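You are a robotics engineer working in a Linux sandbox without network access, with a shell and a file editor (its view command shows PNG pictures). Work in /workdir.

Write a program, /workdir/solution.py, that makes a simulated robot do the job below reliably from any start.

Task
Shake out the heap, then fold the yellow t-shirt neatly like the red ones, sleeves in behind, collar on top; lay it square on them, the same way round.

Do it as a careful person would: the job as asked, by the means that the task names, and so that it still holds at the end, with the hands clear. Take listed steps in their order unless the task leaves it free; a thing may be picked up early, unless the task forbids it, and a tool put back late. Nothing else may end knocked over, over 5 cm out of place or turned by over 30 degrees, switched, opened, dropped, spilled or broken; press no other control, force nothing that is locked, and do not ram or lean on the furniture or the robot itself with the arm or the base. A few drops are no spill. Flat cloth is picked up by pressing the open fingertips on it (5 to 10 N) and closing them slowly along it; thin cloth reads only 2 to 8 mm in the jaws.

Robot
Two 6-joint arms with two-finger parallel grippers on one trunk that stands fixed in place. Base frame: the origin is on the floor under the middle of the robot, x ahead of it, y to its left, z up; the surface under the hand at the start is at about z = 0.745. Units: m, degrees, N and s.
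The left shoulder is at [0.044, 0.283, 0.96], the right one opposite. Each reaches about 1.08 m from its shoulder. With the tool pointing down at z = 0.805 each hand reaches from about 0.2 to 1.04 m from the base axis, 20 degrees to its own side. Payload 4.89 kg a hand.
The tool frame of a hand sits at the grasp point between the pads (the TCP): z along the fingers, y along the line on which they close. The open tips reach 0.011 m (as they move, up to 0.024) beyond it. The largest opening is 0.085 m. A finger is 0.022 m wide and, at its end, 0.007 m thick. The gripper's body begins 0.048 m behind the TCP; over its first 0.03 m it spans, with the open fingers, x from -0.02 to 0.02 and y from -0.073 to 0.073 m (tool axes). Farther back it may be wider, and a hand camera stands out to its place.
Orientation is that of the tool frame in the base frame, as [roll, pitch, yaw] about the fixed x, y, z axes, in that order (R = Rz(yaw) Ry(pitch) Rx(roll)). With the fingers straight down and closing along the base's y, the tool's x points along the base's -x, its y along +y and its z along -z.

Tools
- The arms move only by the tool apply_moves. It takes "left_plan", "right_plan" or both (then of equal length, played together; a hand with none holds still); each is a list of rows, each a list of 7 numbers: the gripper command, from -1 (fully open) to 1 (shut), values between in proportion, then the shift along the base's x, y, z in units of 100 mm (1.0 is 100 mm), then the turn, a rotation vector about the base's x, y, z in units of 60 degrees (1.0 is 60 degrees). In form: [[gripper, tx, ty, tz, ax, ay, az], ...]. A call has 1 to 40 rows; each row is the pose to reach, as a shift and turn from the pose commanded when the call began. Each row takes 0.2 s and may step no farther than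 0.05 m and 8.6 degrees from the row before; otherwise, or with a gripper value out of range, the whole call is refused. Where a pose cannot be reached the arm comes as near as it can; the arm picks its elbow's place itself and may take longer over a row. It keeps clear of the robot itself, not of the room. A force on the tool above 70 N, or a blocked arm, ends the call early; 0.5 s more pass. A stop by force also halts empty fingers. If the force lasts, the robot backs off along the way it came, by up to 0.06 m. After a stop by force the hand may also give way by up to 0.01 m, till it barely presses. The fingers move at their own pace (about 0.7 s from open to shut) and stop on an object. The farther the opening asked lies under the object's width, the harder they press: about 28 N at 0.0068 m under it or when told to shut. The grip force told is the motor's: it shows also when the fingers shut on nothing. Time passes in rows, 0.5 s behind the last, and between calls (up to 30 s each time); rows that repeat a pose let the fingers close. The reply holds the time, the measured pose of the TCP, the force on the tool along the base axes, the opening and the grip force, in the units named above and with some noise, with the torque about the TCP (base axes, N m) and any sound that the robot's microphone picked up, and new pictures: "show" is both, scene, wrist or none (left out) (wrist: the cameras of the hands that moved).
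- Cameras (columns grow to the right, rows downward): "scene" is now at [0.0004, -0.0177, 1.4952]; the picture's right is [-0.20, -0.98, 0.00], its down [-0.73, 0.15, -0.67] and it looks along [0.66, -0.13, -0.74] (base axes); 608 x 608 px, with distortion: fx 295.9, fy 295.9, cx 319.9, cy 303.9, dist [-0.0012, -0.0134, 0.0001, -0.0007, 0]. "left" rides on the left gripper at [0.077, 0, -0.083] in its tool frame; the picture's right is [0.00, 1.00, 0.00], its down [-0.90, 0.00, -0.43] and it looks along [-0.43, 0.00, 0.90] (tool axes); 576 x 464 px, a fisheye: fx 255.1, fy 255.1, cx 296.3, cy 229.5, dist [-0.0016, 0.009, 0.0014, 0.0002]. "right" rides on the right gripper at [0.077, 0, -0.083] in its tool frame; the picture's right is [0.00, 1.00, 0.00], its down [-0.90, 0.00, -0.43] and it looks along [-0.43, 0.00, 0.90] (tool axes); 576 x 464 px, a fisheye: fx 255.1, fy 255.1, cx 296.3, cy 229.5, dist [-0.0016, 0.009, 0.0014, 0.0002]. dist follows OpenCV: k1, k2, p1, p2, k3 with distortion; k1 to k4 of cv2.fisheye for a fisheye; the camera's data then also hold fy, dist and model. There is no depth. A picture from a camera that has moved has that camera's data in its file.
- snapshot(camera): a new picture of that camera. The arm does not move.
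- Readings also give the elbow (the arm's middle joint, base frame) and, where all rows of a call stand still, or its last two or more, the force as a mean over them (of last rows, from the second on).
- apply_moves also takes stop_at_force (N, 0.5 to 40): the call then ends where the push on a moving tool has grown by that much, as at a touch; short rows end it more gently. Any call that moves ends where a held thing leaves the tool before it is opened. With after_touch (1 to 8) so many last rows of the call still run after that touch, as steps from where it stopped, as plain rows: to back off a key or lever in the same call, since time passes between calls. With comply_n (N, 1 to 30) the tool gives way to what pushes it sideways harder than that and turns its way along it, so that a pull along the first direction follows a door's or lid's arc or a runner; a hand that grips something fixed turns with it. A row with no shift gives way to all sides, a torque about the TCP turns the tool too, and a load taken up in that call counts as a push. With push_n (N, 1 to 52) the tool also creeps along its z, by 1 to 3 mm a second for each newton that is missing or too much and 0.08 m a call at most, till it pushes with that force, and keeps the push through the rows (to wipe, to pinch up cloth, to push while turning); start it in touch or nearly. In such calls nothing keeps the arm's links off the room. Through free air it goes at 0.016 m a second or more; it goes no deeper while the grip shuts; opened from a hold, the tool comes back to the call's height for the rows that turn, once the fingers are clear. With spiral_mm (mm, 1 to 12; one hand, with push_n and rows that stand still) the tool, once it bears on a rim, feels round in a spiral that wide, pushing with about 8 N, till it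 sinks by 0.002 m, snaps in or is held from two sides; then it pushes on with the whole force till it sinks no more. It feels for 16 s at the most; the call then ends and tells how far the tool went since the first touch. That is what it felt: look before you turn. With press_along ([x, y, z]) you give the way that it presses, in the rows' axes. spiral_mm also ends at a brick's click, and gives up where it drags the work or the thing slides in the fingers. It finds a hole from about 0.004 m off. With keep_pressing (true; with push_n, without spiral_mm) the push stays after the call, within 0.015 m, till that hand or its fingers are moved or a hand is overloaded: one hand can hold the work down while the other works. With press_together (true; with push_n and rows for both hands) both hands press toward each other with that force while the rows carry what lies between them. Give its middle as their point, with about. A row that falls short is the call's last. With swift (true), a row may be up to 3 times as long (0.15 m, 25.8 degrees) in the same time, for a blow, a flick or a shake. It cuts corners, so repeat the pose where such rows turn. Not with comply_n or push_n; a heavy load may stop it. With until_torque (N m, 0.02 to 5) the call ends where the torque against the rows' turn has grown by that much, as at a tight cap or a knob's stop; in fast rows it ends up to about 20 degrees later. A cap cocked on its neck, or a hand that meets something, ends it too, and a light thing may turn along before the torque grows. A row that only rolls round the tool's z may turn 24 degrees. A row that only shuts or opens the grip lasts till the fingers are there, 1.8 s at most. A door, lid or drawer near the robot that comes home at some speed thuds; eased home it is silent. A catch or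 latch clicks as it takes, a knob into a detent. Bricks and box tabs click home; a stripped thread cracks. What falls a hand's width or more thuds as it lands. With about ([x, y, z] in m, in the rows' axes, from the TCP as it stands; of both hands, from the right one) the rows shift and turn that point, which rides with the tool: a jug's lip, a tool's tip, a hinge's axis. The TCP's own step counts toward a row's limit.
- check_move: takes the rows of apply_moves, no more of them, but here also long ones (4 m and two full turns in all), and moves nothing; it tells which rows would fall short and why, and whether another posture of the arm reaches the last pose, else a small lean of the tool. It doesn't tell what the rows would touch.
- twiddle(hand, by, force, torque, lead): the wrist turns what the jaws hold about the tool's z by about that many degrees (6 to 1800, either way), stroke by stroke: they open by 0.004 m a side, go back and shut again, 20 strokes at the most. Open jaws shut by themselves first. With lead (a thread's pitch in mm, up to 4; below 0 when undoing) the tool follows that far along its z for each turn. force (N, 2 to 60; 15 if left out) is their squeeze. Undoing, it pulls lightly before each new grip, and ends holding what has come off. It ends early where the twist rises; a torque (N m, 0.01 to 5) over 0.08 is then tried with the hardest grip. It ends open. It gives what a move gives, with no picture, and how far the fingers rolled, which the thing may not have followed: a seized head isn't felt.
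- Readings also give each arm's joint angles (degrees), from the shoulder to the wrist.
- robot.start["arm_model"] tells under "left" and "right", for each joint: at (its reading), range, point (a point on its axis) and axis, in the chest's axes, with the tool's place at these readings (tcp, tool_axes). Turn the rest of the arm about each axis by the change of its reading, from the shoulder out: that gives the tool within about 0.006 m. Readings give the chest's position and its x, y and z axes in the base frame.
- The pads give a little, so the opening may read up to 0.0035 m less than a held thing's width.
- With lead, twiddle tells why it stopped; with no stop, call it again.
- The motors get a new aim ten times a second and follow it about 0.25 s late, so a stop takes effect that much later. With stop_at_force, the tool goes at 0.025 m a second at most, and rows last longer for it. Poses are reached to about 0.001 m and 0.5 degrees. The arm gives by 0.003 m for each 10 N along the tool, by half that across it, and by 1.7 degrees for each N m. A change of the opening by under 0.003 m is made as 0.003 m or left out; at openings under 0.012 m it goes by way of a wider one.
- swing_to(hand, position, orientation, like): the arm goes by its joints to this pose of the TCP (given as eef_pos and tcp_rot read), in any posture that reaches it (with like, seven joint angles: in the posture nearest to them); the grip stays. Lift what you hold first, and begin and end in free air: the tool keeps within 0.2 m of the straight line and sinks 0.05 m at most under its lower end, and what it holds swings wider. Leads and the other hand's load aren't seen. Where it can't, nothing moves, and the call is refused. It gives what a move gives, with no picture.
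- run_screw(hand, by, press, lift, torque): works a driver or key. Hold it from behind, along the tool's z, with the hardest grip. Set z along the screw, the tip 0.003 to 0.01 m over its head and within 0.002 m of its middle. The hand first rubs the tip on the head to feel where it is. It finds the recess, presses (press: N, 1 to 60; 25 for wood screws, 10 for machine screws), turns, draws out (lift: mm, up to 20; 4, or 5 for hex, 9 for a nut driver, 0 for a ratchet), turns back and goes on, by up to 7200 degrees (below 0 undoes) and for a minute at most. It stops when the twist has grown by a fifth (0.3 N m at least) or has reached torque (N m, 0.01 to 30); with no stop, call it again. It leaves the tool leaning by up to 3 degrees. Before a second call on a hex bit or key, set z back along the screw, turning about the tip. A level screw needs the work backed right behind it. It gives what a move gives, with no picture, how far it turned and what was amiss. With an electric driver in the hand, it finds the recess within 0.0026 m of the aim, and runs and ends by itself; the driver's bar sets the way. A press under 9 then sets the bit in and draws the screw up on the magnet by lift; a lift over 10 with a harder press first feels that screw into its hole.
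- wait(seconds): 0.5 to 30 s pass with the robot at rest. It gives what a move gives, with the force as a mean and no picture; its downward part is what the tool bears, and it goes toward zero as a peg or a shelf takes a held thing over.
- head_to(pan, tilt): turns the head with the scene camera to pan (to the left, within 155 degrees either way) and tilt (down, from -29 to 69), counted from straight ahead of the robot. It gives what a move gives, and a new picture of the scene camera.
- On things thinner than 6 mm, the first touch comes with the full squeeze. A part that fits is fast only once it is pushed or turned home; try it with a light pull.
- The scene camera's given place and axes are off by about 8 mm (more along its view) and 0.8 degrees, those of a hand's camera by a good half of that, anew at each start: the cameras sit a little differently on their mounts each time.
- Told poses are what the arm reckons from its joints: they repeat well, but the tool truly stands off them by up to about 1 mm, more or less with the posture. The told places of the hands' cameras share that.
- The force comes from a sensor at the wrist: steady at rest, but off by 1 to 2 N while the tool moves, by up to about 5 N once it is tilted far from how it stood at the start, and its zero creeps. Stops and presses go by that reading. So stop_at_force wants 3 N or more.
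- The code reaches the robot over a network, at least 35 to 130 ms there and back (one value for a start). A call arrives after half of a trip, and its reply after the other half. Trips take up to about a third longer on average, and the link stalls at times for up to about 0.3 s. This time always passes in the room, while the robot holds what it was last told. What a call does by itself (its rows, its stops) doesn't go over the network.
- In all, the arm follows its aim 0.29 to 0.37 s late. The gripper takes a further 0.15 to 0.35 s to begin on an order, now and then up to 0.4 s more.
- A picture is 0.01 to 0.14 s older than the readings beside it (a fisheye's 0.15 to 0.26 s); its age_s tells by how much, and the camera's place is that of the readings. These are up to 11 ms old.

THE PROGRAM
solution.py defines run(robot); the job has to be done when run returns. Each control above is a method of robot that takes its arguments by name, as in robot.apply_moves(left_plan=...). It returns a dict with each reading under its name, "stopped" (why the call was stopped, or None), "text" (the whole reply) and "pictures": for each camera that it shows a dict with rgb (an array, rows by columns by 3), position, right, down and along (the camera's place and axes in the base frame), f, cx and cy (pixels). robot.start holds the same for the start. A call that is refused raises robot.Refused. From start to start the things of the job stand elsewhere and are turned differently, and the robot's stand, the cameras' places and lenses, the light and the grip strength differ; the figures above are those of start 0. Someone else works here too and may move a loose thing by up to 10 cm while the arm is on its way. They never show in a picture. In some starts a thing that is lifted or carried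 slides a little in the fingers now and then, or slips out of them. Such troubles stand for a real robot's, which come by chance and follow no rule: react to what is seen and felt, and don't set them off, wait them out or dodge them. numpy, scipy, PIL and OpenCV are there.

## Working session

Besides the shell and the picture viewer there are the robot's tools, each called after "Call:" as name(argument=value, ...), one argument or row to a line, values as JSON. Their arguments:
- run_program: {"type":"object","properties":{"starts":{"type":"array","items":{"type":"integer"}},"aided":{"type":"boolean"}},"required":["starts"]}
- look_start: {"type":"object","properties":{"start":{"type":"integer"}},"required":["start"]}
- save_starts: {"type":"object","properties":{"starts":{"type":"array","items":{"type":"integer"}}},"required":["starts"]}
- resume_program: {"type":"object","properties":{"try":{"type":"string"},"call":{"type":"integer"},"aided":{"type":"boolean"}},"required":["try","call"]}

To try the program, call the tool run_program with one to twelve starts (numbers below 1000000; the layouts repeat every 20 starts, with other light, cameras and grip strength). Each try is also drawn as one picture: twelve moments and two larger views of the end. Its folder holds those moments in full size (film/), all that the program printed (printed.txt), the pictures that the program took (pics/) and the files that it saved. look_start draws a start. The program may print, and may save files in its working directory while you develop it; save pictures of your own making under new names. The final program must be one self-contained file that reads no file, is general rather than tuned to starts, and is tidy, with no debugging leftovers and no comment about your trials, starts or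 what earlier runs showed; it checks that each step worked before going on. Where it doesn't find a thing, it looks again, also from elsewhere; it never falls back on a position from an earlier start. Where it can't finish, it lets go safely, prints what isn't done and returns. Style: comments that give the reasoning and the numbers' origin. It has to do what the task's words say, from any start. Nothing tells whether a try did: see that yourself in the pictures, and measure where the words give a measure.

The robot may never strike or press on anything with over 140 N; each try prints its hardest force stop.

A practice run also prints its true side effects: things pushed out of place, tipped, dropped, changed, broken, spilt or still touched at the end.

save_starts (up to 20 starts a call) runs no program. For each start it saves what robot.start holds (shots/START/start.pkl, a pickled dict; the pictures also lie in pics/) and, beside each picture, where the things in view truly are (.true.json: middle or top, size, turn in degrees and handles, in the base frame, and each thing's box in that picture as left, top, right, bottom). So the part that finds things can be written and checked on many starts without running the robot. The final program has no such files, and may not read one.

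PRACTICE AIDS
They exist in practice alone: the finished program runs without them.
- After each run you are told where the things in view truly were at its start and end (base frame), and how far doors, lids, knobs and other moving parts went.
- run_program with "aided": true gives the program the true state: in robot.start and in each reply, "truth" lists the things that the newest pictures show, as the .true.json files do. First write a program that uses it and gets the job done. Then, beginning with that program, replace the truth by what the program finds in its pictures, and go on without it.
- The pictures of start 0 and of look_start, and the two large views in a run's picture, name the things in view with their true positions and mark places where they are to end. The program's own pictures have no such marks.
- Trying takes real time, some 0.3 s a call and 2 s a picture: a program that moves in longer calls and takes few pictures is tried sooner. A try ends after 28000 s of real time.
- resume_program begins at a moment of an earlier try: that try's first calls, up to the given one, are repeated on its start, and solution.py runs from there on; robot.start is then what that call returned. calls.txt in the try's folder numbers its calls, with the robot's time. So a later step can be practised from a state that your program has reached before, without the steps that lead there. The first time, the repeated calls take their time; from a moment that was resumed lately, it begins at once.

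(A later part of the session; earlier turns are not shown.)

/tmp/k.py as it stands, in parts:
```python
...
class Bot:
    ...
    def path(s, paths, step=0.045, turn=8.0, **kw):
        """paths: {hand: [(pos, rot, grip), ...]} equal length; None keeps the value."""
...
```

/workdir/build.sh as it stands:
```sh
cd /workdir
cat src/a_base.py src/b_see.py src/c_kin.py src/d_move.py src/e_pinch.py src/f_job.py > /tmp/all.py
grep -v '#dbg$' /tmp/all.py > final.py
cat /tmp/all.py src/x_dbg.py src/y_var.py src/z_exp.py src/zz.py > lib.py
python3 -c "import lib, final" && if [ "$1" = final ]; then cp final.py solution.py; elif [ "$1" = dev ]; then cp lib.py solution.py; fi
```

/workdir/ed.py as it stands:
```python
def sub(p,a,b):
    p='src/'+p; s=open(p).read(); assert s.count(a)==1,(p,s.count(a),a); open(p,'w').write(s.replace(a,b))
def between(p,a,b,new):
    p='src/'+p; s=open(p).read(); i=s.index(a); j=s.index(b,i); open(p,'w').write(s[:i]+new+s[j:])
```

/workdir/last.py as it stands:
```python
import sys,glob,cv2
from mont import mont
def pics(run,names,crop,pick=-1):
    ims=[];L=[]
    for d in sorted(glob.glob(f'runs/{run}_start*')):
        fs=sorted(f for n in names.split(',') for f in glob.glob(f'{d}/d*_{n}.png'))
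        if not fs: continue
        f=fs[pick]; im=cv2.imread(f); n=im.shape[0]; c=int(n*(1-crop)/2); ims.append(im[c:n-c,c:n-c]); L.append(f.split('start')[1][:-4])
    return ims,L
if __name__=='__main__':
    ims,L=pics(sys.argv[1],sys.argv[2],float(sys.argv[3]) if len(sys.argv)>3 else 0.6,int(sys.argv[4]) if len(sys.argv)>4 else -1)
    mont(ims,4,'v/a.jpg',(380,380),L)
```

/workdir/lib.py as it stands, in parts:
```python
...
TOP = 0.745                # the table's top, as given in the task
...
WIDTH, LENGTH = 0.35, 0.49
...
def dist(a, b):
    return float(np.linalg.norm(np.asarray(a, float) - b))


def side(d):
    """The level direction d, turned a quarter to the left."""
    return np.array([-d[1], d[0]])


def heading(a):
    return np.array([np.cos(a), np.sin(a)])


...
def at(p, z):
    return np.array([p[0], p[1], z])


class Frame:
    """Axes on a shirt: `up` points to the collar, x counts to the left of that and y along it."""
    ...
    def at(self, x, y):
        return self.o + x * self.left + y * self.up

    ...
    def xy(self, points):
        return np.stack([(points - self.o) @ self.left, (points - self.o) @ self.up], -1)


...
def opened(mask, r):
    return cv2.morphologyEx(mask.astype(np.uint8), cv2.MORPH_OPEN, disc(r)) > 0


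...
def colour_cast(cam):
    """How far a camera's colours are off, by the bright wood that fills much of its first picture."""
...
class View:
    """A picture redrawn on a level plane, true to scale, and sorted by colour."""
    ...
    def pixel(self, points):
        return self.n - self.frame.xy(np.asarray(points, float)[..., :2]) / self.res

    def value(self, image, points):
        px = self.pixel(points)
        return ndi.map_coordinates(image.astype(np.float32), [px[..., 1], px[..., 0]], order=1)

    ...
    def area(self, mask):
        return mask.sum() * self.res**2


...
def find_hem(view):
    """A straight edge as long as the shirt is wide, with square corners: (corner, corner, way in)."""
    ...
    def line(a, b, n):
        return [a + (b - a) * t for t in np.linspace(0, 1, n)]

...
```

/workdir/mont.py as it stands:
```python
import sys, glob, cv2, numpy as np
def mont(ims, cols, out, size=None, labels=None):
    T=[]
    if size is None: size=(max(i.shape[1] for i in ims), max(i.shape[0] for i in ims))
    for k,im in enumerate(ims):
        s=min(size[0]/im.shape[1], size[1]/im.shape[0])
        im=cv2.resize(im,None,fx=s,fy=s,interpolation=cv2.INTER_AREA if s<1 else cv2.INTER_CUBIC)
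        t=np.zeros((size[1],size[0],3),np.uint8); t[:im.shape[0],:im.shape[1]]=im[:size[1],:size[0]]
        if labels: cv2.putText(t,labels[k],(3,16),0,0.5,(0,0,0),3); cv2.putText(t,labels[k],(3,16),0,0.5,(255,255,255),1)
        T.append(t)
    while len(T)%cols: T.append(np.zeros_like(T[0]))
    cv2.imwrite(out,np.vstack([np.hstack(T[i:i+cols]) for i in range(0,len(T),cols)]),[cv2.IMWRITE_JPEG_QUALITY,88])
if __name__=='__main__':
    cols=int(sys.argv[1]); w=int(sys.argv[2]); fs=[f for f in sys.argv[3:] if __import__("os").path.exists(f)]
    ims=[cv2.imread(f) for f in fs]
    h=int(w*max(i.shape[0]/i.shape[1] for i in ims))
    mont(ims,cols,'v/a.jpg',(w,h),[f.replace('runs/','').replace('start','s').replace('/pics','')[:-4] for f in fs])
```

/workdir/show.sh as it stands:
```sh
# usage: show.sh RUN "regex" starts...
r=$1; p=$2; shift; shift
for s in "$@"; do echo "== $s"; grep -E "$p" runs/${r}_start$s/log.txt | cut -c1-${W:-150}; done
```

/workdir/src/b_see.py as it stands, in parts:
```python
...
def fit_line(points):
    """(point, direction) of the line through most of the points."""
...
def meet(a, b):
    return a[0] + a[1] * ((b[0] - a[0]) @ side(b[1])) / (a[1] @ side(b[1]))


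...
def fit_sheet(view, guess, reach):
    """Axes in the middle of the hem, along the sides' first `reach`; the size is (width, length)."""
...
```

```bash
cd /workdir; W=150 sh show.sh 030 "SETB|pull|refit|^strip|^packet|landing|  off|hitch|  tow" 20 22 23 37 38 55 56 29 49 69; python3 last.py 030 final 0.8
```

```text
== 20
  pull 0.0
refit [-0.015, -0.003] 1.863 [0.278, 0.499]
strip [0.867, -0.108] [-0.999, 0.033] [0.2, 0.501] [0.193, 0.206, 0.208, 0.202, 0.199, 0.196, 0.197, 0.193] 0.109
  pull 0
packet [0.741, -0.107] 9.509 [0.206, 0.24] out 0.012 fill 0.963 print [0.01, -0.051]
  landing [0.0, 0.0] -0.0 slant 10.0
packet [0.547, -0.498] -2.706 [0.225, 0.238] out 0.007 fill 0.949 print [0.002, -0.058]
  off 0.02 [0.008, 0.004]
== 22
  pull 0.0
refit [-0.013, -0.005] 2.018 [0.28, 0.492]
strip [0.91, -0.118] [-0.992, -0.123] [0.207, 0.493] [0.203, 0.211, 0.215, 0.214, 0.211, 0.202, 0.199, 0.195] 0.109
  pull 0
packet [0.791, -0.129] 30.986 [0.212, 0.239] out 0.003 fill 0.95 print [0.009, -0.053]
  landing [0.029, -0.007] -0.0 slant 30.0
packet [0.672, -0.49] 4.854 [0.205, 0.232] out 0.002 fill 0.957 print [0.012, -0.061]
  off 0.048 [0.037, -0.008]
  hitch 0.008
  tow [-0.037, 0.004] -4.854 0.004 0.035 [-0.014, -0.025]
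packet [0.663, -0.519] 0.457 [0.221, 0.231] out 0.006 fill 0.966 print [0.004, -0.057]
  off 0.014 [0.006, -0.003]
== 23
  pull 0.0
refit [-0.012, 0.001] 2.175 [0.276, 0.493]
strip [0.904, -0.148] [-1.0, 0.006] [0.193, 0.491] [0.208, 0.21, 0.208, 0.198, 0.19, 0.182, 0.178, 0.174] 0.109
  pull 0
packet [0.779, -0.143] -25.91 [0.204, 0.234] out 0.004 fill 0.981 print [0.013, -0.055]
  landing [0.012, 0.007] -4.0 slant 20.0
packet [0.626, -0.574] 2.83 [0.201, 0.236] out 0.007 fill 0.974 print [0.011, -0.066]
  off 0.018 [0.008, 0.003]
== 37
  pull 0.0
refit [-0.01, 0.0] 2.057 [0.279, 0.49]
strip [0.903, -0.191] [-0.995, -0.095] [0.214, 0.492] [0.219, 0.222, 0.225, 0.222, 0.216, 0.208, 0.204, 0.202] 0.113
  pull 0
packet [0.772, -0.203] 8.854 [0.219, 0.234] out 0.007 fill 0.976 print [0.014, -0.05]
  landing [0.012, 0.007] -4.0 slant 30.0
packet [0.639, -0.611] 6.159 [0.224, 0.232] out 0.007 fill 0.948 print [0.014, -0.065]
  off 0.037 [0.016, -0.0]
  hitch 0.008
  tow [-0.016, -0.002] -6.159 -0.002 0.035 [-0.012, -0.008]
packet [0.641, -0.62] 4.856 [0.22, 0.231] out 0.008 fill 0.957 print [0.012, -0.067]
  off 0.023 [0.006, 0.001]
== 38
  pull 0.083
refit [-0.008, -0.009] 4.032 [0.281, 0.495]
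strip [0.847, 0.164] [-0.732, -0.681] [0.188, 0.494] [0.162, 0.176, 0.186, 0.192, 0.196, 0.192, 0.192, 0.189] 0.1
  pull 0
packet [0.76, 0.092] 14.59 [0.215, 0.242] out 0.011 fill 0.952 print [0.006, -0.044]
  landing [0.012, 0.007] -4.0 slant 30.0
packet [0.925, -0.359] 3.483 [0.246, 0.237] out 0.01 fill 0.896 print [-0.015, -0.053]
  off 0.047 [0.022, -0.004]
  hitch 0.008
  tow [-0.022, 0.003] -3.483 0.003 0.035 [0.002, -0.012]
packet [0.923, -0.364] 0.884 [0.251, 0.228] out 0.013 fill 0.92 print [-0.023, -0.048]
  off 0.027 [0.004, 0.001]
== 55
  pull 0.0
refit [-0.012, -0.005] 1.375 [0.28, 0.497]
strip [0.952, -0.135] [-0.998, -0.058] [0.196, 0.498] [0.188, 0.199, 0.204, 0.204, 0.2, 0.192, 0.191, 0.185] 0.104
  pull 0
packet [0.828, -0.138] 21.575 [0.216, 0.233] out 0.009 fill 0.978 print [0.002, -0.049]
  landing [0.078, -0.02] 0.0 slant 30.0
packet [0.682, -0.528] 4.975 [0.193, 0.234] out 0.004 fill 0.939 print [0.006, -0.06]
  off 0.104 [0.084, -0.03]
  hitch 0.008
  tow [-0.087, 0.022] -4.975 0.022 0.035 [-0.002, -0.088]
packet [0.684, -0.615] -3.44 [0.219, 0.233] out 0.004 fill 0.976 print [0.001, -0.054]
  off 0.019 [0.009, -0.002]
== 56
  pull 0.085
refit [-0.008, 0.002] 3.042 [0.281, 0.492]
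strip [0.863, 0.153] [-0.769, -0.64] [0.194, 0.495] [0.18, 0.192, 0.196, 0.198, 0.196, 0.196, 0.197, 0.195] 0.101
  pull 0
packet [0.786, 0.079] -28.065 [0.211, 0.244] out 0.005 fill 0.969 print [0.015, -0.049]
  landing [0.043, 0.031] -16.0 slant 20.0
packet [0.935, -0.349] 3.65 [0.227, 0.231] out 0.009 fill 0.951 print [-0.005, -0.054]
  off 0.044 [0.029, -0.006]
  hitch 0.003
SETBACK square_up Setback('the pinch has not taken all the layers')
packet [0.936, -0.351] 3.616 [0.227, 0.231] out 0.009 fill 0.946 print [-0.004, -0.051]
  off 0.042 [0.027, -0.007]
  hitch 0.004
SETBACK square_up Setback('the pinch has not taken all the layers')
== 29
  pull 0.07
refit [-0.013, -0.001] 1.583 [0.273, 0.487]
strip [0.942, -0.304] [-1.0, 0.006] [0.197, 0.492] [0.206, 0.204, 0.198, 0.2, 0.198, 0.19, 0.19, 0.192] 0.105
  pull 0.035
packet [0.813, -0.3] -39.285 [0.222, 0.232] out 0.008 fill 0.953 print [0.002, -0.048]
  landing [0.285, 0.004] -0.0 slant 10.0
SETBACK carry Setback('an arm fell short of its pose')
packet [0.579, -0.592] -0.71 [0.225, 0.231] out 0.004 fill 0.946 print [0.0, -0.062]
  landing [0.3, 0.003] 0.0 slant 10.0
SETBACK carry Setback('the cloth lies out of reach')
== 49
  pull 0.071
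refit [-0.005, 0.002] 0.838 [0.278, 0.497]
strip [0.942, -0.327] [-0.999, 0.039] [0.216, 0.504] [0.212, 0.227, 0.23, 0.225, 0.218, 0.212, 0.205, 0.203] 0.117
  pull 0.035
packet [0.809, -0.321] -42.944 [0.242, 0.235] out 0.016 fill 0.915 print [0.022, -0.044]
SETBACK carry Spoilt('the shirt is not folded neatly')
SETBACK shake_out Setback('the cloth lies out of reach')
== 69
  pull 0.069
refit [-0.005, -0.001] 1.951 [0.289, 0.488]
strip [0.927, -0.319] [-1.0, 0.026] [0.222, 0.498] [0.214, 0.23, 0.226, 0.224, 0.222, 0.22, 0.242, 0.212] 0.132
  pull 0
packet [0.816, -0.305] -35.777 [0.239, 0.238] out 0.013 fill 0.945 print [-0.001, -0.054]
SETBACK carry Spoilt('the shirt is not folded neatly')
```

View /workdir/v/a.jpg

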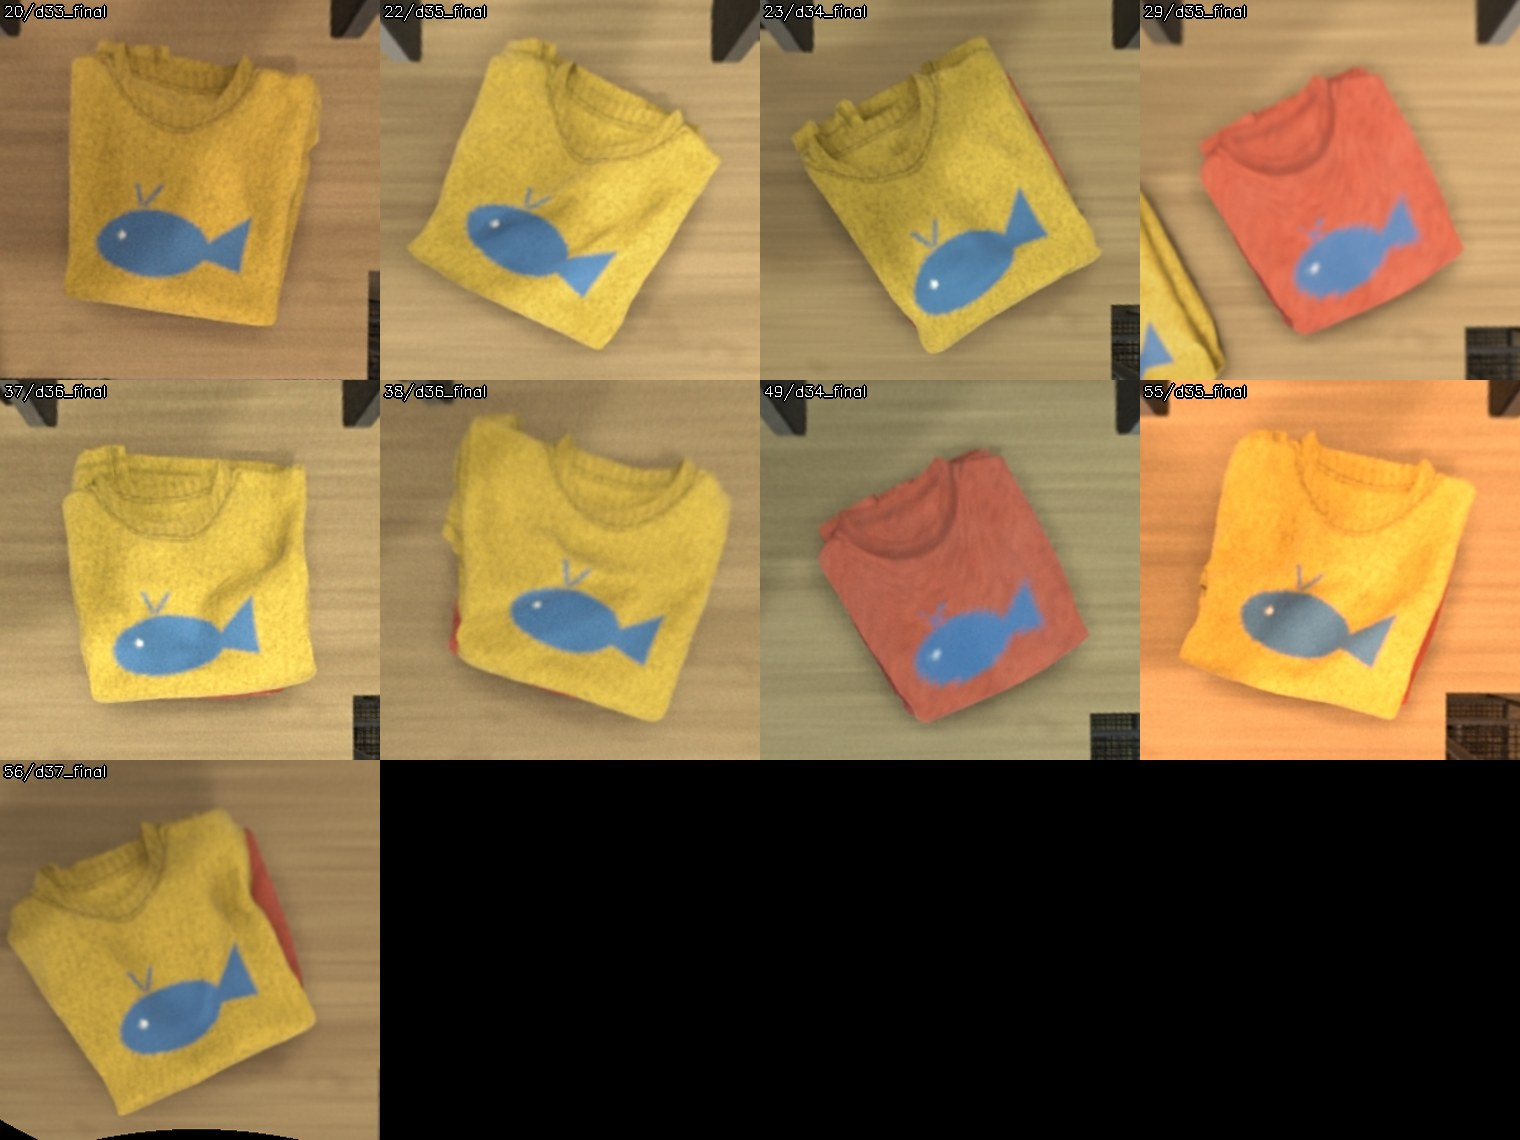

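```bash
cd /workdir; W=170 sh show.sh 030 "STEP|SETB|gap|  lay|^flat" 35 36; grep -B12 -m1 "SETBACK" runs/030_start36/log.txt | cut -c1-330; grep -B32 -m1 "SETBACK" runs/030_start29/log.txt | grep -v -E "^(left|right)_|chest|head" | cut -c1-330; python3 mont.py 6 260 $(ls runs/030_start35/d*.png | grep -v -E "aim|pile") $(ls runs/030_start36/d*.png | grep -v -E "aim|pile")
```

```text
== 35
STEP survey 0.0
STEP shake_out 15.3
gap 0.52
gap 0.487
gap 0.431
STEP lay_flat 163.4
  lay 0.514 0.484
gap 0.407
gap 0.39
  lay 0.518 0.488
flat [0.952, -0.122] [-1.0, -0.019] [0.348, 0.48] 0.167
STEP fold_left_side 317.4
STEP fold_right_side 339.0
== 36
STEP survey 0.0
STEP shake_out 15.0
gap 0.52
gap 0.52
gap 0.481
gap 0.35
gap 0.441
gap 0.403
STEP lay_flat 274.6
  lay 0.52 0.49
gap 0.52
SETBACK lay_flat Setback('stopped in row 1 (left hand): the force on the tool passed its limit at 70 N (the readings are from after the stop); the commanded pose is now t
   mv130 t=359.2 r=1897 9 ('l', [0.5364, 0.1348, 1.1681], [0, 0], [0.0, -1.6, -0.7], 0.0026) ('r', [0.8978, -0.2322, 1.168], [16, 0], [-0.7, 0.7, -0.8], 0.004)   RED [0.968, -0.348]
   mv131 t=363.3 r=1915 16 ('l', [0.4297, 0.0006, 0.8008], [0, 0], [0.6, -0.3, -0.1], 0.0026) ('r', [0.7705, -0.3391, 0.8305], [0, 0], [-0.2, 0.4, 0.2], 0.004)   RED [0.968, -0.348]
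   mv132 t=364.9 r=1921 1 ('l', [0.4295, 0.0005, 0.8003], [0, 0], [0.2, -0.7, -0.1], 0.03)   RED [0.968, -0.348]
   mv133 t=368.6 r=1936 14 ('l', [0.6278, 0.0006, 1.0531], [0, 0], [-0.3, -0.5, -0.3], 0.0851)   RED [0.968, -0.348]
TRUTH left open 0.65 top 0.828 [[0.752, -0.118, 0.747], [0.762, -0.33, 0.814], [0.902, -0.083, 0.746], [0.398, -0.039, 0.716]] [0.657, 0.059, 0.747] box [[0.391, -0.046, 0.722], [0.777, -0.359, 0.798], [0.91, -0.09, 0.759], [0.603, 0.077, 0.755]]
  choice 0.119 0.017 ['left'] {} skew 0.0
   mv134 t=370.6 r=1944 6 ('l', [0.7389, 0.0354, 0.8426], [5, 14], [0.3, -0.1, -0.6], 0.0452)   RED [0.968, -0.348]
  aim [-0.013, 0.006]
   mv135 t=371.9 r=1949 2 ('l', [0.7262, 0.0416, 0.8003], [5, 14], [0.0, -0.8, -0.2], 0.0452)   RED [0.968, -0.348]
   mv136 t=373.9 r=1956 2 ('l', [0.7263, 0.0415, 0.771], [5, 14], [-0.1, -0.5, 2.1], 0.0455)   RED [0.968, -0.348]
   mv137 t=374.9 r=1961 1 ('l', [0.7263, 0.0415, 0.7708], [5, 14], [-0.3, -0.1, 3.7], 0.0455)   RED [0.968, -0.348]
   mv138 t=377.5 r=1974 1 ('l', [0.7276, 0.0416, 0.7735], [5, 14], [0.0, -0.4, -0.4], 0.0036) stopped in row 1 (left hand): the force on the tool passed its limit at 70 N (the readings are from after the stop); the commanded pose is now the measured one  RED [0.968, -0.348]
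SETBACK lay_flat Setback('stopped in row 1 (left hand): the force on the tool passed its limit at 70 N (the readings are from after the stop); the commanded pose is now the measured one')
   mv80 t=244.9 r=1178 2 ('l', [0.7423, -0.1944, 0.7741], [-2, -10], [-0.8, 0.5, 4.9], 0.0407) ('r', [0.7057, -0.3696, 0.7738], [0, 0], [-0.2, -0.4, 7.4], 0.0405)  
   mv81 t=247.1 r=1206 1 ('l', [0.7421, -0.1947, 0.7744], [-2, -10], [-0.7, -0.1, 5.3], 0.0069) ('r', [0.706, -0.3692, 0.7754], [0, 0], [-1.5, -0.2, 11.9], 0.0076)  
   mv82 t=252.8 r=1259 24 ('l', [0.6153, -0.4178, 0.9822], [33, -33], [1.7, 0.1, -1.2], 0.0048) ('r', [0.7309, -0.5618, 1.0208], [6, -8], [-0.7, 0.8, -0.1], 0.0069)   RED [0.703, -0.851]
   mv83 t=254.8 r=1275 6 ('l', [0.5673, -0.4547, 0.9025], [33, -33], [1.6, 0.6, -0.4], 0.0048) ('r', [0.6765, -0.6048, 0.9283], [5, -6], [0.2, 0.7, 0.4], 0.0069)   RED [0.703, -0.851]
   strain 1.392 4 {'lspan': (1.3, 2)}
   mv84 t=258.3 r=1302 12 ('l', [0.4493, -0.5494, 0.7789], [17, -30], [1.4, 0.1, -0.1], 0.0044) ('r', [0.5375, -0.7161, 0.7832], [0, 0], [0.1, 1.0, 2.2], 0.0071)   RED [0.703, -0.851]
   mv85 t=259.6 r=1309 1 ('l', [0.4494, -0.5493, 0.7788], [17, -30], [1.1, 0.7, -0.3], 0.0244) ('r', [0.5375, -0.716, 0.7832], [0, 0], [-0.1, 0.1, 0.8], 0.0248)   RED [0.703, -0.851]
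   strain 1.704 3 {'lspan': (1.5, 0), 'ltop': (0.7, 1)}
   mv86 t=260.6 r=1317 6 ('l', [0.4284, -0.558, 0.7874], [18, -30], [0.6, 0.5, -0.1], 0.0248) ('r', [0.5135, -0.7281, 0.7947], [-6, -6], [0.0, -0.2, 0.3], 0.0253)  SHORT RED [0.703, -0.851]
clock: 260.6
left hand out of reach, approached as far as the arm can: row 2 (row 2: joint 3 at its end (1 is at the shoulder); short by 0.009 m and 0.0 degrees)
left joints allow a turn about the tool's z of: [170.0, -170.0]
right joints allow a turn about the tool's z of: [150.0, -190.0]
SETBACK carry Setback('an arm fell short of its pose')
```

View /workdir/v/a.jpg

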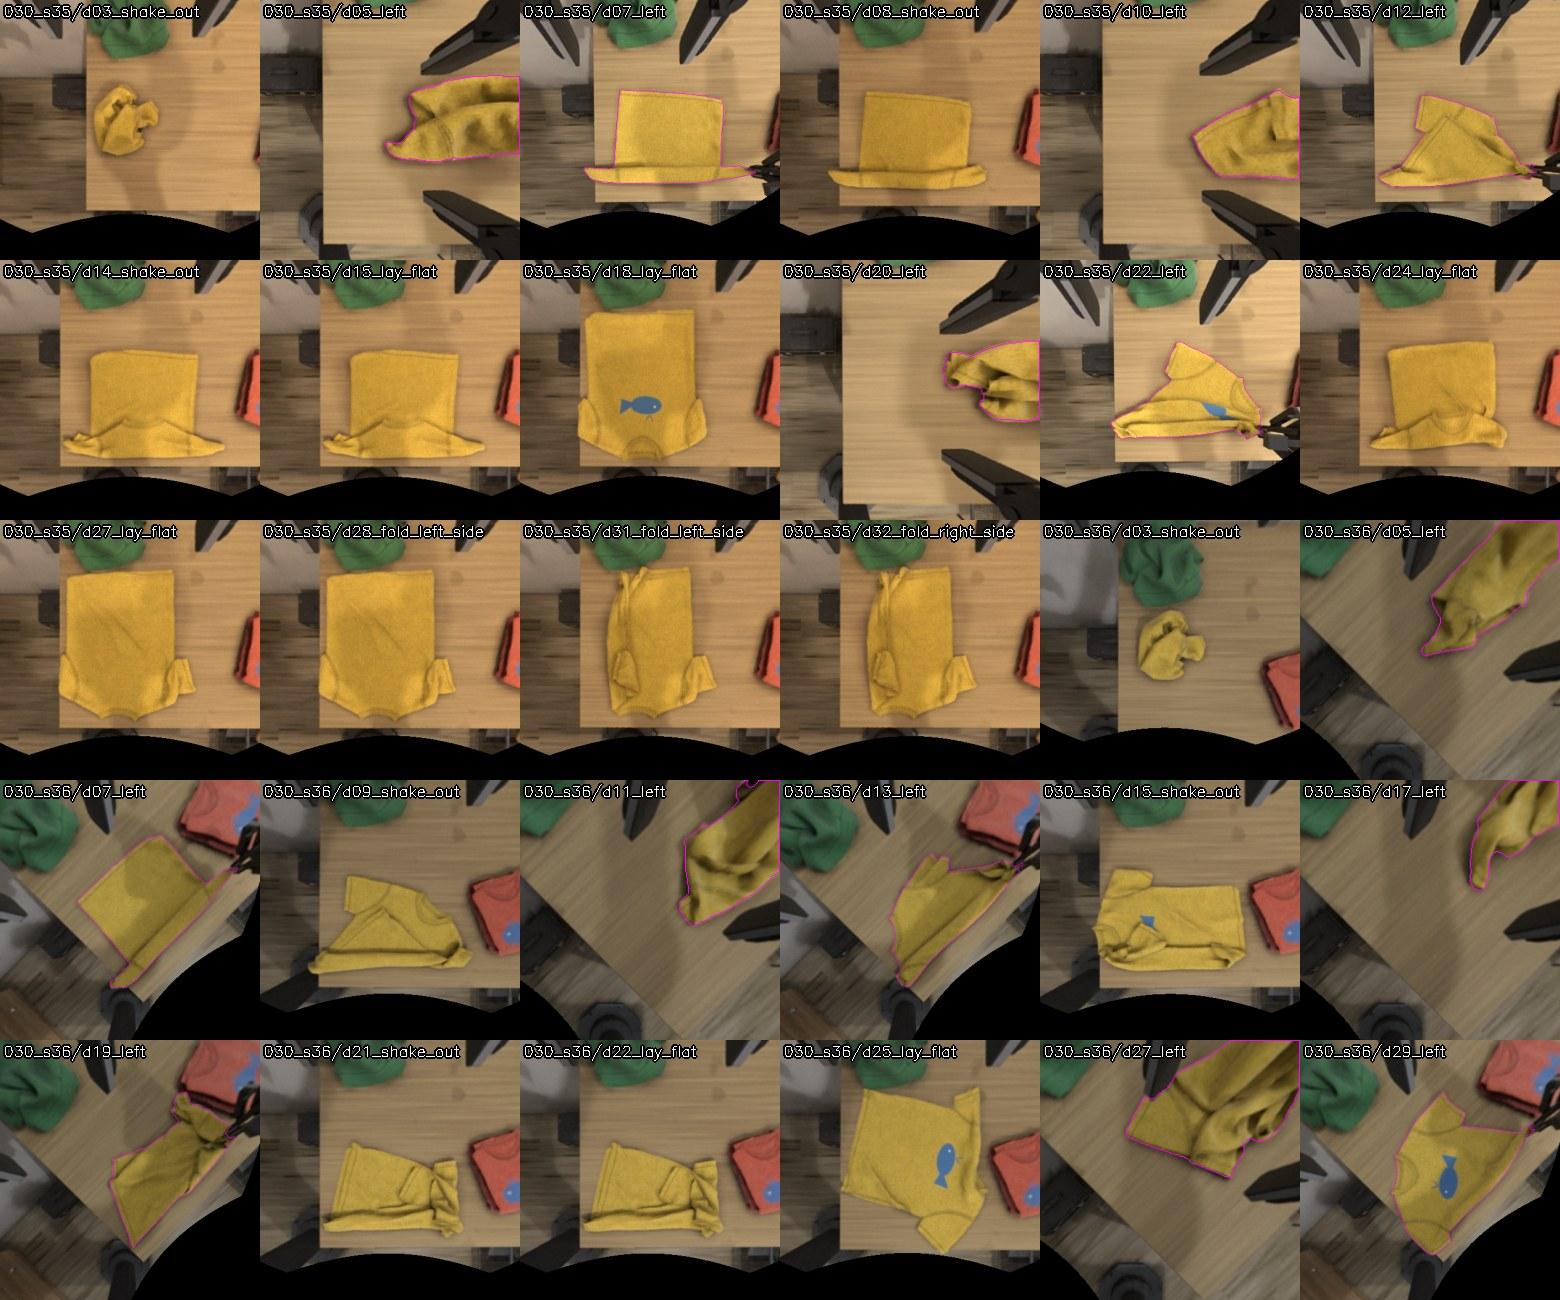

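```bash
cd /workdir; ls runs/030_start35/pics | head -40 | tr '\n' ' '; cat runs/030_start35/pics/*right.json | head -c 600; echo; grep -n -E "TRUTH (left|shake_out)" -B1 runs/030_start35/log.txt | grep mv | cut -c1-60 | head -6; head -30 runs/030_start35/calls.txt | cut -c1-100; cat t3.py | head -30
```

```text
000_left.json 000_left.png 000_right.json 000_right.png 000_scene.json 000_scene.png 001_left.json 001_left.png 001_right.json 001_right.png 003_left.json 003_left.png 003_right.json 003_right.png 005_left.json 005_left.png 005_right.json 005_right.png 006_left.json 006_left.png 006_right.json 006_right.png 008_right.json 008_right.png 020_left.json 020_left.png 022_left.json 022_left.png 036_left.json 036_left.png 039_left.json 039_left.png 039_right.json 039_right.png 040_right.json 040_right.png 053_left.json 053_left.png 054_left.json 054_left.png {"position": [0.4486, -0.1939, 1.1764], "right": [-0.0, 1.0, 0.0003], "down": [0.9023, -0.0001, 0.431], "along": [0.431, 0.0003, -0.9023], "f": 255.1, "cx": 296.3, "cy": 229.5, "fy": 255.1, "dist": [-0.0016, 0.009, 0.0014, 0.0002], "model": "fisheye", "age_s": 0.183}{"position": [0.6565, -0.5781, 1.227], "right": [1.0, 0.0099, 0.0034], "down": [0.0074, -0.9025, 0.4306], "along": [0.0073, -0.4306, -0.9025], "f": 255.1, "cx": 296.3, "cy": 229.5, "fy": 255.1, "dist": [-0.0016, 0.009, 0.0014, 0.0002], "model": "fisheye", "age_s": 0.208}{"position": [0.6895, -0.6705, 1.2273], "right": [-1.0, -0.008
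10-   mv4 t=17.7 r=21 4 ('l', [0.5929, 0.1911, 1.0932], [0, 
23-   mv14 t=45.6 r=192 12 ('l', [0.6942, -0.0086, 0.9531], 
38-   mv25 t=72.2 r=392 14 ('l', [0.6939, -0.0483, 1.0533], 
41-   mv27 t=77.3 r=409 14 ('l', [0.5924, 0.1911, 1.0938], [
54-   mv37 t=102.6 r=608 12 ('l', [0.6937, -0.0086, 0.9529],
70-   mv49 t=132.1 r=881 14 ('l', [0.6942, -0.0482, 1.0527],
1 5.7 s apply_moves
2 11.6 s apply_moves
3 15.3 s apply_moves
4 17.7 s apply_moves
5 21.0 s apply_moves
6 22.3 s apply_moves
7 24.3 s apply_moves
8 25.3 s apply_moves
9 26.3 s apply_moves
10 32.0 s apply_moves
11 36.0 s apply_moves
12 38.6 s apply_moves
13 42.4 s apply_moves
14 45.6 s apply_moves
15 47.9 s apply_moves
16 49.1 s apply_moves
17 51.1 s apply_moves
18 52.1 s apply_moves
19 53.7 s apply_moves
20 57.1 s apply_moves
21 60.6 s apply_moves
22 63.2 s apply_moves
23 67.2 s apply_moves
24 68.5 s apply_moves
25 72.2 s apply_moves
26 73.6 s apply_moves
27 77.3 s apply_moves
28 81.5 s apply_moves
29 82.8 s apply_moves
30 84.8 s apply_moves
from lib import *
from t1 import load
import pickle,glob
Ls=pickle.load(open('layouts.pkl','rb'))
from scipy.optimize import least_squares
def tri(obs):
    def r(x):
        out=[]
        for f,l,px in obs:
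            T=Table(Ls[l]['o'],Ls[l]['a']); u,v,_=project(load(f),at(T.at(x[0],x[1]),x[2])); out+=[u-px[0],v-px[1]]
        return out
    s=least_squares(r,[0,1,1.1]); print(s.x.round(3),np.round(s.fun))
k=608/500
tri([('runs/013_start30/pics/002_scene.png',10,(38*k,208*k)),('runs/013_start29/pics/001_scene.png',9,(266*k,116*k))])
tri([('runs/013_start30/pics/002_scene.png',10,(282*k,187*k)),('runs/013_start29/pics/001_scene.png',9,(378*k,128*k))])
for d in sorted(glob.glob('runs/009_*')):
    for f in sorted(glob.glob(d+'/pics/*_left.png'))[6:12:3]+sorted(glob.glob(d+'/pics/*_right.png'))[6:12:3]:
        c=load(f); p=c['position']; ctr=p[:2]+c['along'][:2]*(p[2]-TOP)/max(.3,-c['along'][2])*0.5
        w=View(c,ctr,0.5*(p[2]-TOP)+0.03,0.002); m=w.shirt()
        if m.sum()<300: continue
        y=~grown(~m,2)&(w.light>3.6)&(w.b<-0.3); wd=w.wood&~grown(m,3)
        if wd.sum()<100: continue
        q=lambda x:np.percentile(x,[1,50,99]).round(2).tolist()
        if f.endswith('left.png') or '35' in d: print(d[-2:],f[-13:-4],'Y a',q(w.a[y]),'b',q(w.b[y]),'W a',q(w.a[wd]),'b',q(w.b[wd]))
```

```bash
cd /workdir; cat t1.py | head -20; cat > hemset.py <<'E'
from lib import *
import glob, json, pickle, re, sys
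def load(f):
    c=json.load(open(f[:-3]+'json')); c={k:(np.array(v) if isinstance(v,list) else v) for k,v in c.items()}; c['rgb']=cv2.imread(f)[...,::-1].copy(); return c
def one(d):
    out=[]
    try: cast={n:colour_cast(load(d+'/pics/000_%s.png'%n)) for n in ('left','right')}
    except Exception: return out
    for f in sorted(glob.glob(d+'/pics/*_left.png')+glob.glob(d+'/pics/*_right.png')):
        h='left' if 'left' in f else 'right'
        j=json.load(open(f[:-3]+'json')); z=j['position'][2]
        if '/000_' in f or not ((h=='left' and 1.125<z<1.15) or (h=='right' and z>1.2)): continue
        c=load(f); c['cast']=cast[h]
        v=View(c,c['position'][:2]+0.2*c['along'][:2],0.6,0.006)
        if not 0.062<v.area(v.shirt)<0.15: continue
        m=v.xy[v.shirt].mean(0)
        out.append((f,h,m,cast[h]))
    return out
if __name__=='__main__':
    from multiprocessing import Pool
    ds=[d for d in sorted(glob.glob('runs/*_start*')) if int(d[5:8])>=13]
    S=sum(Pool(2).map(one,ds),[]); pickle.dump(S,open('hemset.pkl','wb')); print(len(S))
E
time python3 hemset.py; ls runs | cut -c1-3 | uniq -c | tr '\n' ' '
```

```text
from lib import *
import glob, json
def load(p):
    c=json.load(open(p[:-4]+'.json')); c['rgb']=cv2.imread(p)[...,::-1].copy()
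    for k in ('position','right','down','along'): c[k]=np.array(c[k])
    return c
if __name__=='__main__':
  for d in sorted(glob.glob('runs/015_*')):
    print(d); sheet=None
    for p in sorted(glob.glob(d+'/pics/*_right.png'))[1:]:
        c=load(p)
        if c['position'][2]<1.15 or c['along'][2]>-0.8: continue
        centre=c['position'][:2]+[0.05,0]
        w=View(c,centre,0.42,0.002,TOP+0.005)
        out=[p.split('/')[-1][:3], round(w.area(w.shirt),3)]
        try:
          if w.shirt.any():
            h=find_hem(w)
            if h:
                out.append(('hem',round(dist(h[0],h[1]),3),h[2].round(2).tolist()))
377
      1 002       6 003       3 004       1 005       1 006       1 007      12 008      12 009       1 010       1 011       1 012       3 013      12 014      12 015      12 016      12 017       1 018       1 019       1 020       1 021       1 022       1 023       1 024      12 025      12 029      12 030 
real	0m10.802s
user	0m13.795s
sys	0m0.671s
```

```bash
cd /workdir; cat > hemtest.py <<'E'
from hemset import *
from mont import mont
S=pickle.load(open('hemset.pkl','rb'))
def early(f):
    d=f.split('/pics')[0]
    ds=sorted(glob.glob(d+'/d*_fold*.png'))
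    return not ds or os.path.getmtime(f)<os.path.getmtime(ds[0])-1
def one(s):
    f,h,m,cast=s; c=load(f); c['cast']=cast
    v=View(c,m,0.36,0.002,TOP+0.003)
    try: r=find_hem(v)
    except Exception as e: r=None
    im=v.rgb[...,::-1].copy()
    if r: cv2.line(im,*[tuple(v.pixel(p).round().astype(int).tolist()) for p in r[:2]],(255,0,0),2)
    return bool(r),im,f[5:8]+'/'+f.split('start')[1].replace('/pics/',' ')[:-4]
if __name__=='__main__':
    from multiprocessing import Pool
    R=Pool(2).map(one,S); pickle.dump([r[0] for r in R],open('hemres.pkl','wb'))
    for ok,name in ((0,'a'),(1,'b')):
        r=[x for x in R if x[0]==ok]; print(ok,len(r))
        for i in range(0,len(r),120): mont([x[1] for x in r[i:i+120]],12,'v/%s%d.jpg'%(name,i//120),(160,160),[x[2] for x in r[i:i+120]])
E
time python3 hemtest.py
```

```text
0 214
1 163
real	0m6.515s
user	0m11.835s
sys	0m0.556s
```

View /workdir/v/a0.jpg

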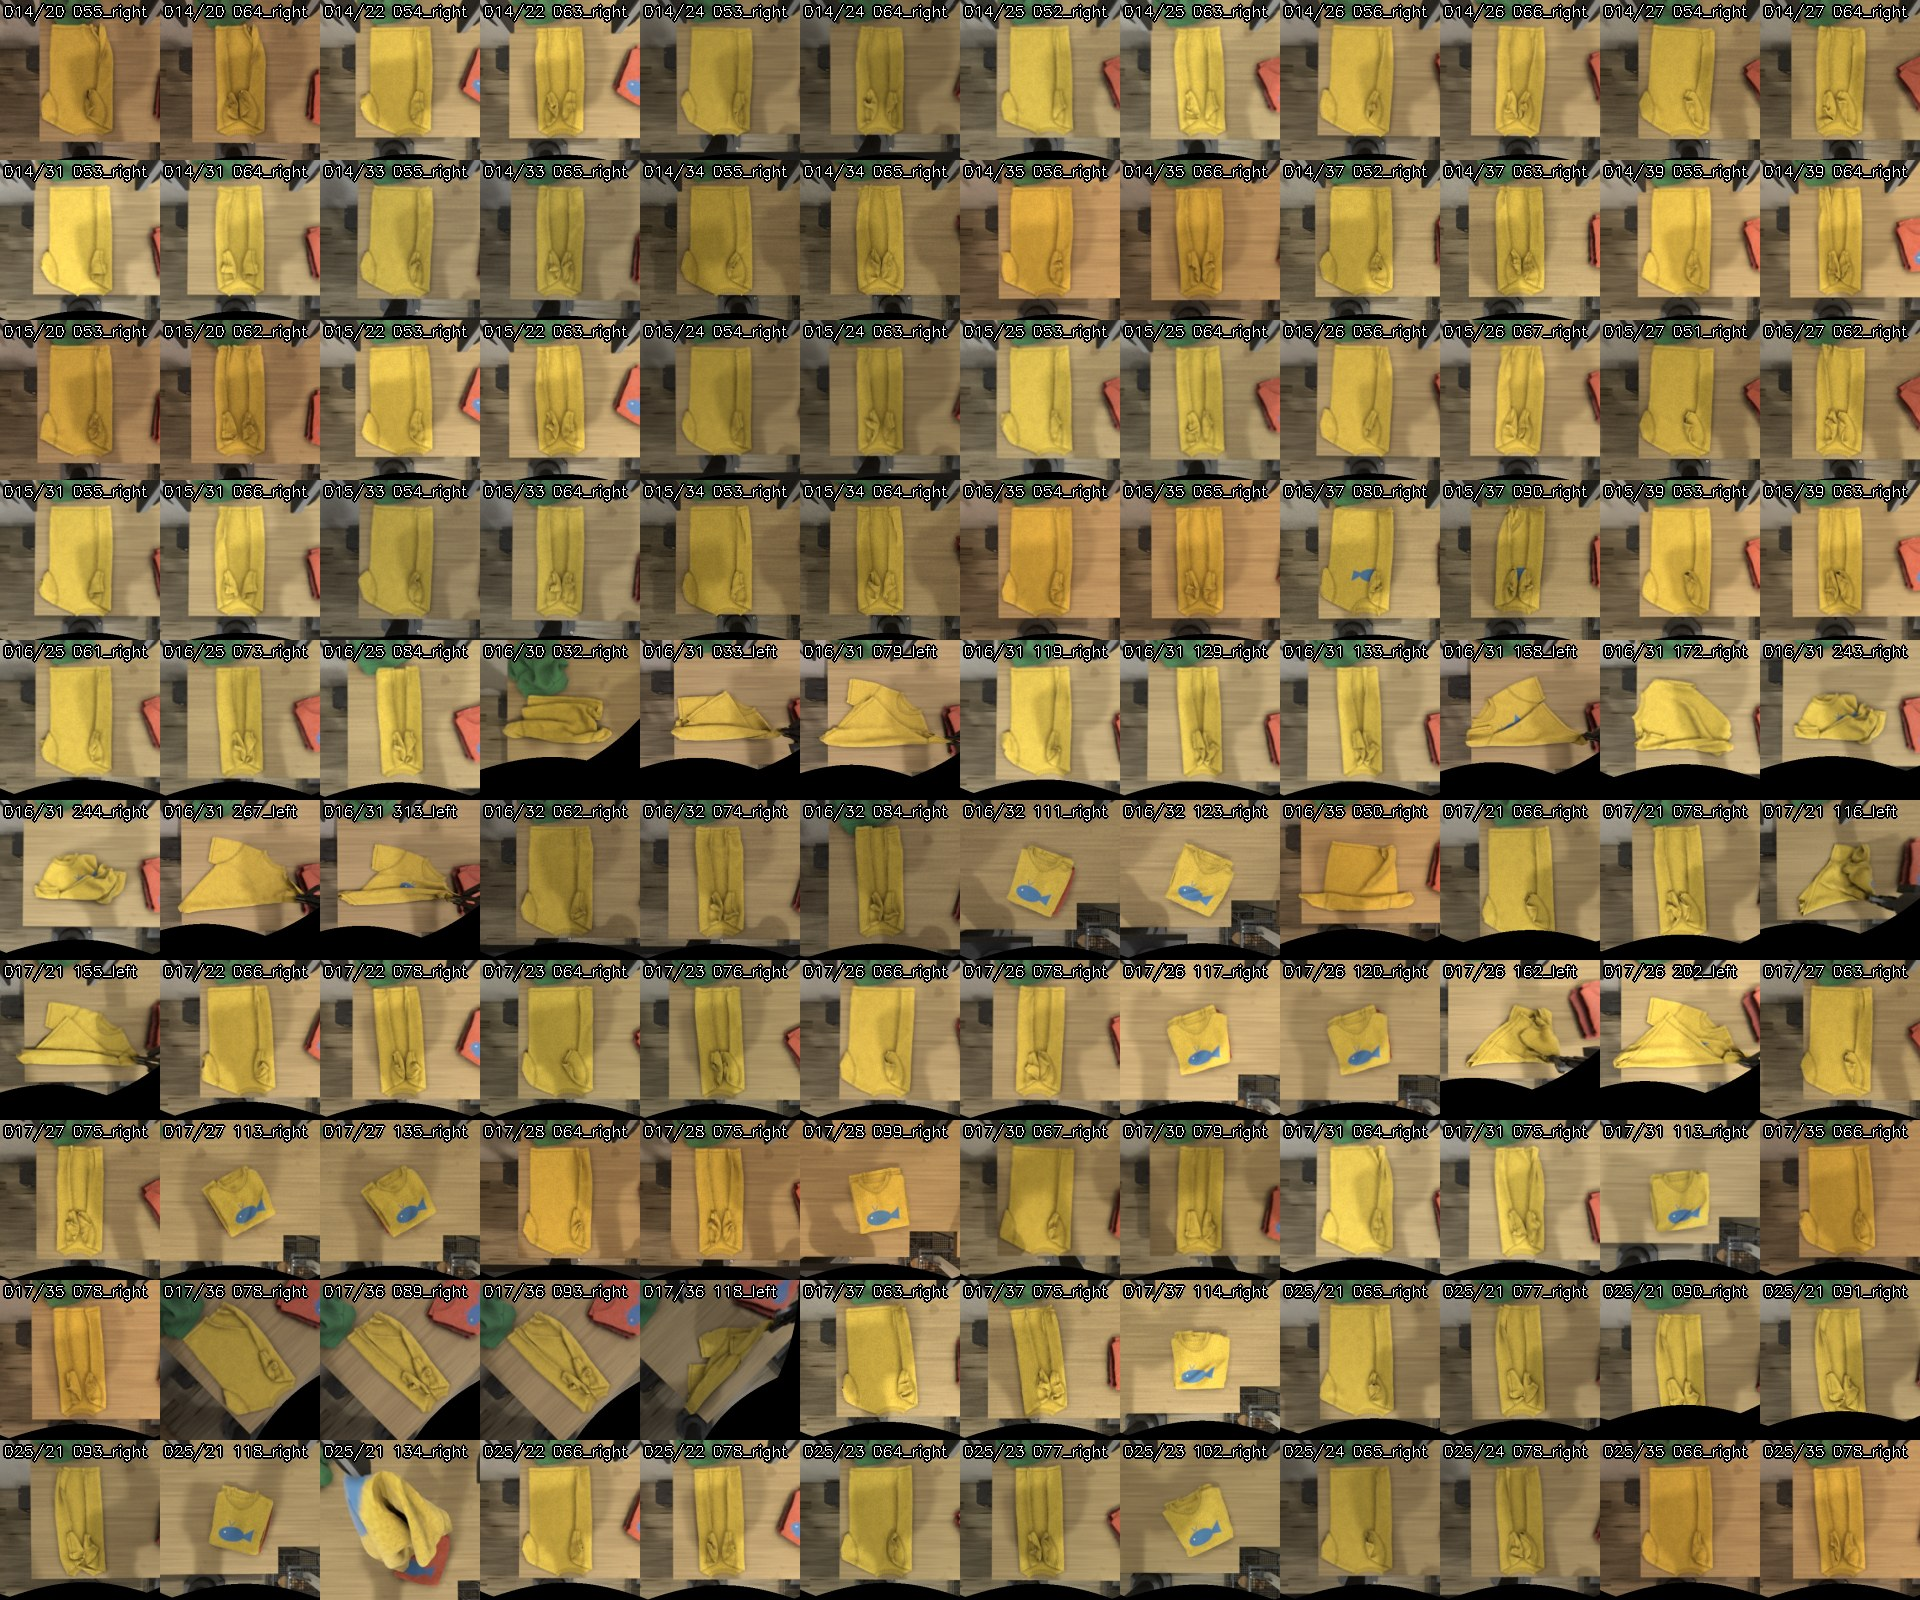

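```bash
cd /workdir; cat > h2.py <<'E'
from hemset import *
S=pickle.load(open('hemset.pkl','rb'))
for f,h,m,cast in S:
    if not any(k in f for k in ('030_start35/pics/039_right','030_start36/pics/03','016_start35/pics/050','030_start36/pics/1')): continue
    c=load(f); c['cast']=cast; view=View(c,m,0.42,0.002,TOP+0.003)
    outline = view.outline(opened(view.shirt, 0.004 / view.res))
    corners = cv2.approxPolyDP(outline.astype(np.float32), 0.016, True)[:, 0].astype(float)
    print(f,len(corners),bool(find_hem(view)))
    for a, b in itertools.permutations(corners, 2):
        length = dist(a, b)
        if not WIDTH - 0.085 < length < WIDTH + 0.055: continue
        axes = Frame(a, -side(b - a))
        def cloth(xs, ys): return view.value(view.shirt, axes.at(np.array(xs)[:, None, None], np.array(ys)[:, None])).mean()
        across, deep = np.linspace(0.02, length - 0.02, 20), np.linspace(0.02, 0.15, 12)
        fit = np.array([cloth(across, deep), cloth(across[:2], deep), cloth(across[-2:], deep),1 - cloth(across, [-0.022, -0.035]), 1 - cloth([-0.03], deep), 1 - cloth([length + 0.03], deep)])
        if fit.min()>0.4: print('   ',a.round(3),b.round(3),round(length,3),fit.round(2))
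E
python3 h2.py
```

```text
runs/016_start35/pics/050_right.png 11 False
    [0.534 0.022] [ 0.826 -0.076] 0.308 [0.98 0.89 1.   0.88 1.   0.95]
    [ 0.804 -0.342] [ 0.524 -0.376] 0.282 [1.  1.  1.  0.8 1.  1. ]
    [ 0.804 -0.342] [ 0.554 -0.436] 0.267 [0.92 1.   1.   1.   0.5  1.  ]
    [ 0.826 -0.076] [ 0.804 -0.342] 0.267 [1.   1.   1.   1.   1.   0.85]
runs/030_start35/pics/039_right.png 11 True
    [0.532 0.081] [ 0.818 -0.013] 0.301 [0.89 0.86 1.   0.98 1.   0.42]
    [0.516 0.015] [ 0.818 -0.013] 0.303 [1.   1.   1.   0.86 1.   1.  ]
    [ 0.818 -0.013] [ 0.792 -0.345] 0.333 [1. 1. 1. 1. 1. 1.]
runs/030_start36/pics/036_left.png 8 True
    [0.708 0.121] [ 0.918 -0.151] 0.344 [1.  1.  1.  0.9 1.  1. ]
    [ 0.452 -0.071] [0.708 0.121] 0.32 [0.98 0.79 1.   0.88 1.   1.  ]
runs/030_start36/pics/118_left.png 12 False
    [0.711 0.007] [ 0.827 -0.369] 0.393 [0.88 1.   0.41 0.49 0.4  1.  ]
runs/030_start36/pics/132_right.png 5 False
    [0.683 0.065] [ 0.873 -0.213] 0.337 [0.97 1.   1.   1.   1.   0.73]
    [ 0.421 -0.069] [0.683 0.065] 0.294 [0.96 0.57 1.   1.   1.   1.  ]
runs/030_start36/pics/170_left.png 14 False
    [ 0.928 -0.093] [ 0.8   -0.341] 0.279 [0.88 1.   1.   1.   0.51 1.  ]
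    [ 0.928 -0.093] [ 0.644 -0.275] 0.337 [0.98 0.76 1.   0.44 1.   0.83]
```

```bash
cd /workdir; cat > e.py <<'E'
from ed import *
between('b_see.py','def find_hem(view):','def fit_sheet(','''def find_hem(view):
    """A straight edge as long as the shirt is wide, with square corners: (corner, corner, way in)."""
    outline = view.outline(opened(view.shirt, 0.004 / view.res))
    corners = np.vstack([cv2.approxPolyDP(outline.astype(np.float32), within, True)[:, 0] for within in (0.01, 0.02)])
    best, hem = 0.9, None
    for a, b in itertools.permutations(np.unique(corners, axis=0).astype(float), 2):
        x, y = Frame(a, -side(b - a)).xy(outline).T
        parts = [(x > 0.03) & (x < dist(a, b) - 0.03) & (abs(y) < 0.03)]
        parts += [(abs(x - end) < 0.04) & (y > 0.02) & (y < 0.13) for end in (0, dist(a, b))]
        if abs(dist(a, b) - WIDTH) > 0.08 or min(map(np.sum, parts)) < 40:
            continue
        edge, *sides = (fit_line(outline[part]) for part in parts)
        if max(abs(d @ edge[1]) for _, d in sides) > 0.3:
            continue
        a, b = (meet(edge, line) for line in sides)
        axes, length = Frame(a, -side(b - a)), dist(a, b)

        def cloth(xs, ys):
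            return view.value(view.shirt, axes.at(np.array(xs)[:, None, None], np.array(ys)[:, None])).mean()

        across, deep = np.linspace(0.02, length - 0.02, 20), np.linspace(0.02, 0.15, 12)
        fit = min(cloth(across, deep), cloth(across[:2], deep), cloth(across[-2:], deep),
                  1 - cloth(across, [-0.015, -0.03]), 1 - cloth([-0.03], deep), 1 - cloth([length + 0.03], deep))
        if fit > best and WIDTH - 0.06 < length < WIDTH + 0.03:      # rumples only shorten it
            best, hem = fit, (a, b, axes.up)
    return hem


''')
E
python3 e.py; sh build.sh; cp hemres.pkl hemres0.pkl; cat > h3.py <<'E'
from hemtest import *
def two(s):
    f,h,m,cast=s; c=load(f); c['cast']=cast; rs=[]; t=time.time()
    for k in range(3):
        v=View(c,m+np.random.uniform(-.02,.02,2),0.40,0.002,TOP+0.003,heading(np.random.uniform(-.3,.3))); r=find_hem(v); rs.append(bool(r))
        if r or k==0:
            im=v.rgb[...,::-1].copy()
            if r: cv2.line(im,*[tuple(v.pixel(p).round().astype(int).tolist()) for p in r[:2]],(255,0,0),2)
    return sum(rs),im,f[5:8]+'/'+f.split('start')[1].replace('/pics/',' ')[:-4],(time.time()-t)/3
from multiprocessing import Pool
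R=Pool(2).map(two,S); old=pickle.load(open('hemres0.pkl','rb'))
D=[(r,o) for r,o in zip(R,old) if r[0]!=3*o]; print(len(D),sum(r[0]==3 for r in R),max(r[3] for r in R))
mont([r[1] for r,o in D],8,'v/a.jpg',(200,200),['%s %d %d'%(r[2][:10],o,r[0]) for r,o in D])
E
python3 h3.py
```

```text
21 164 0.044059435526529946
```

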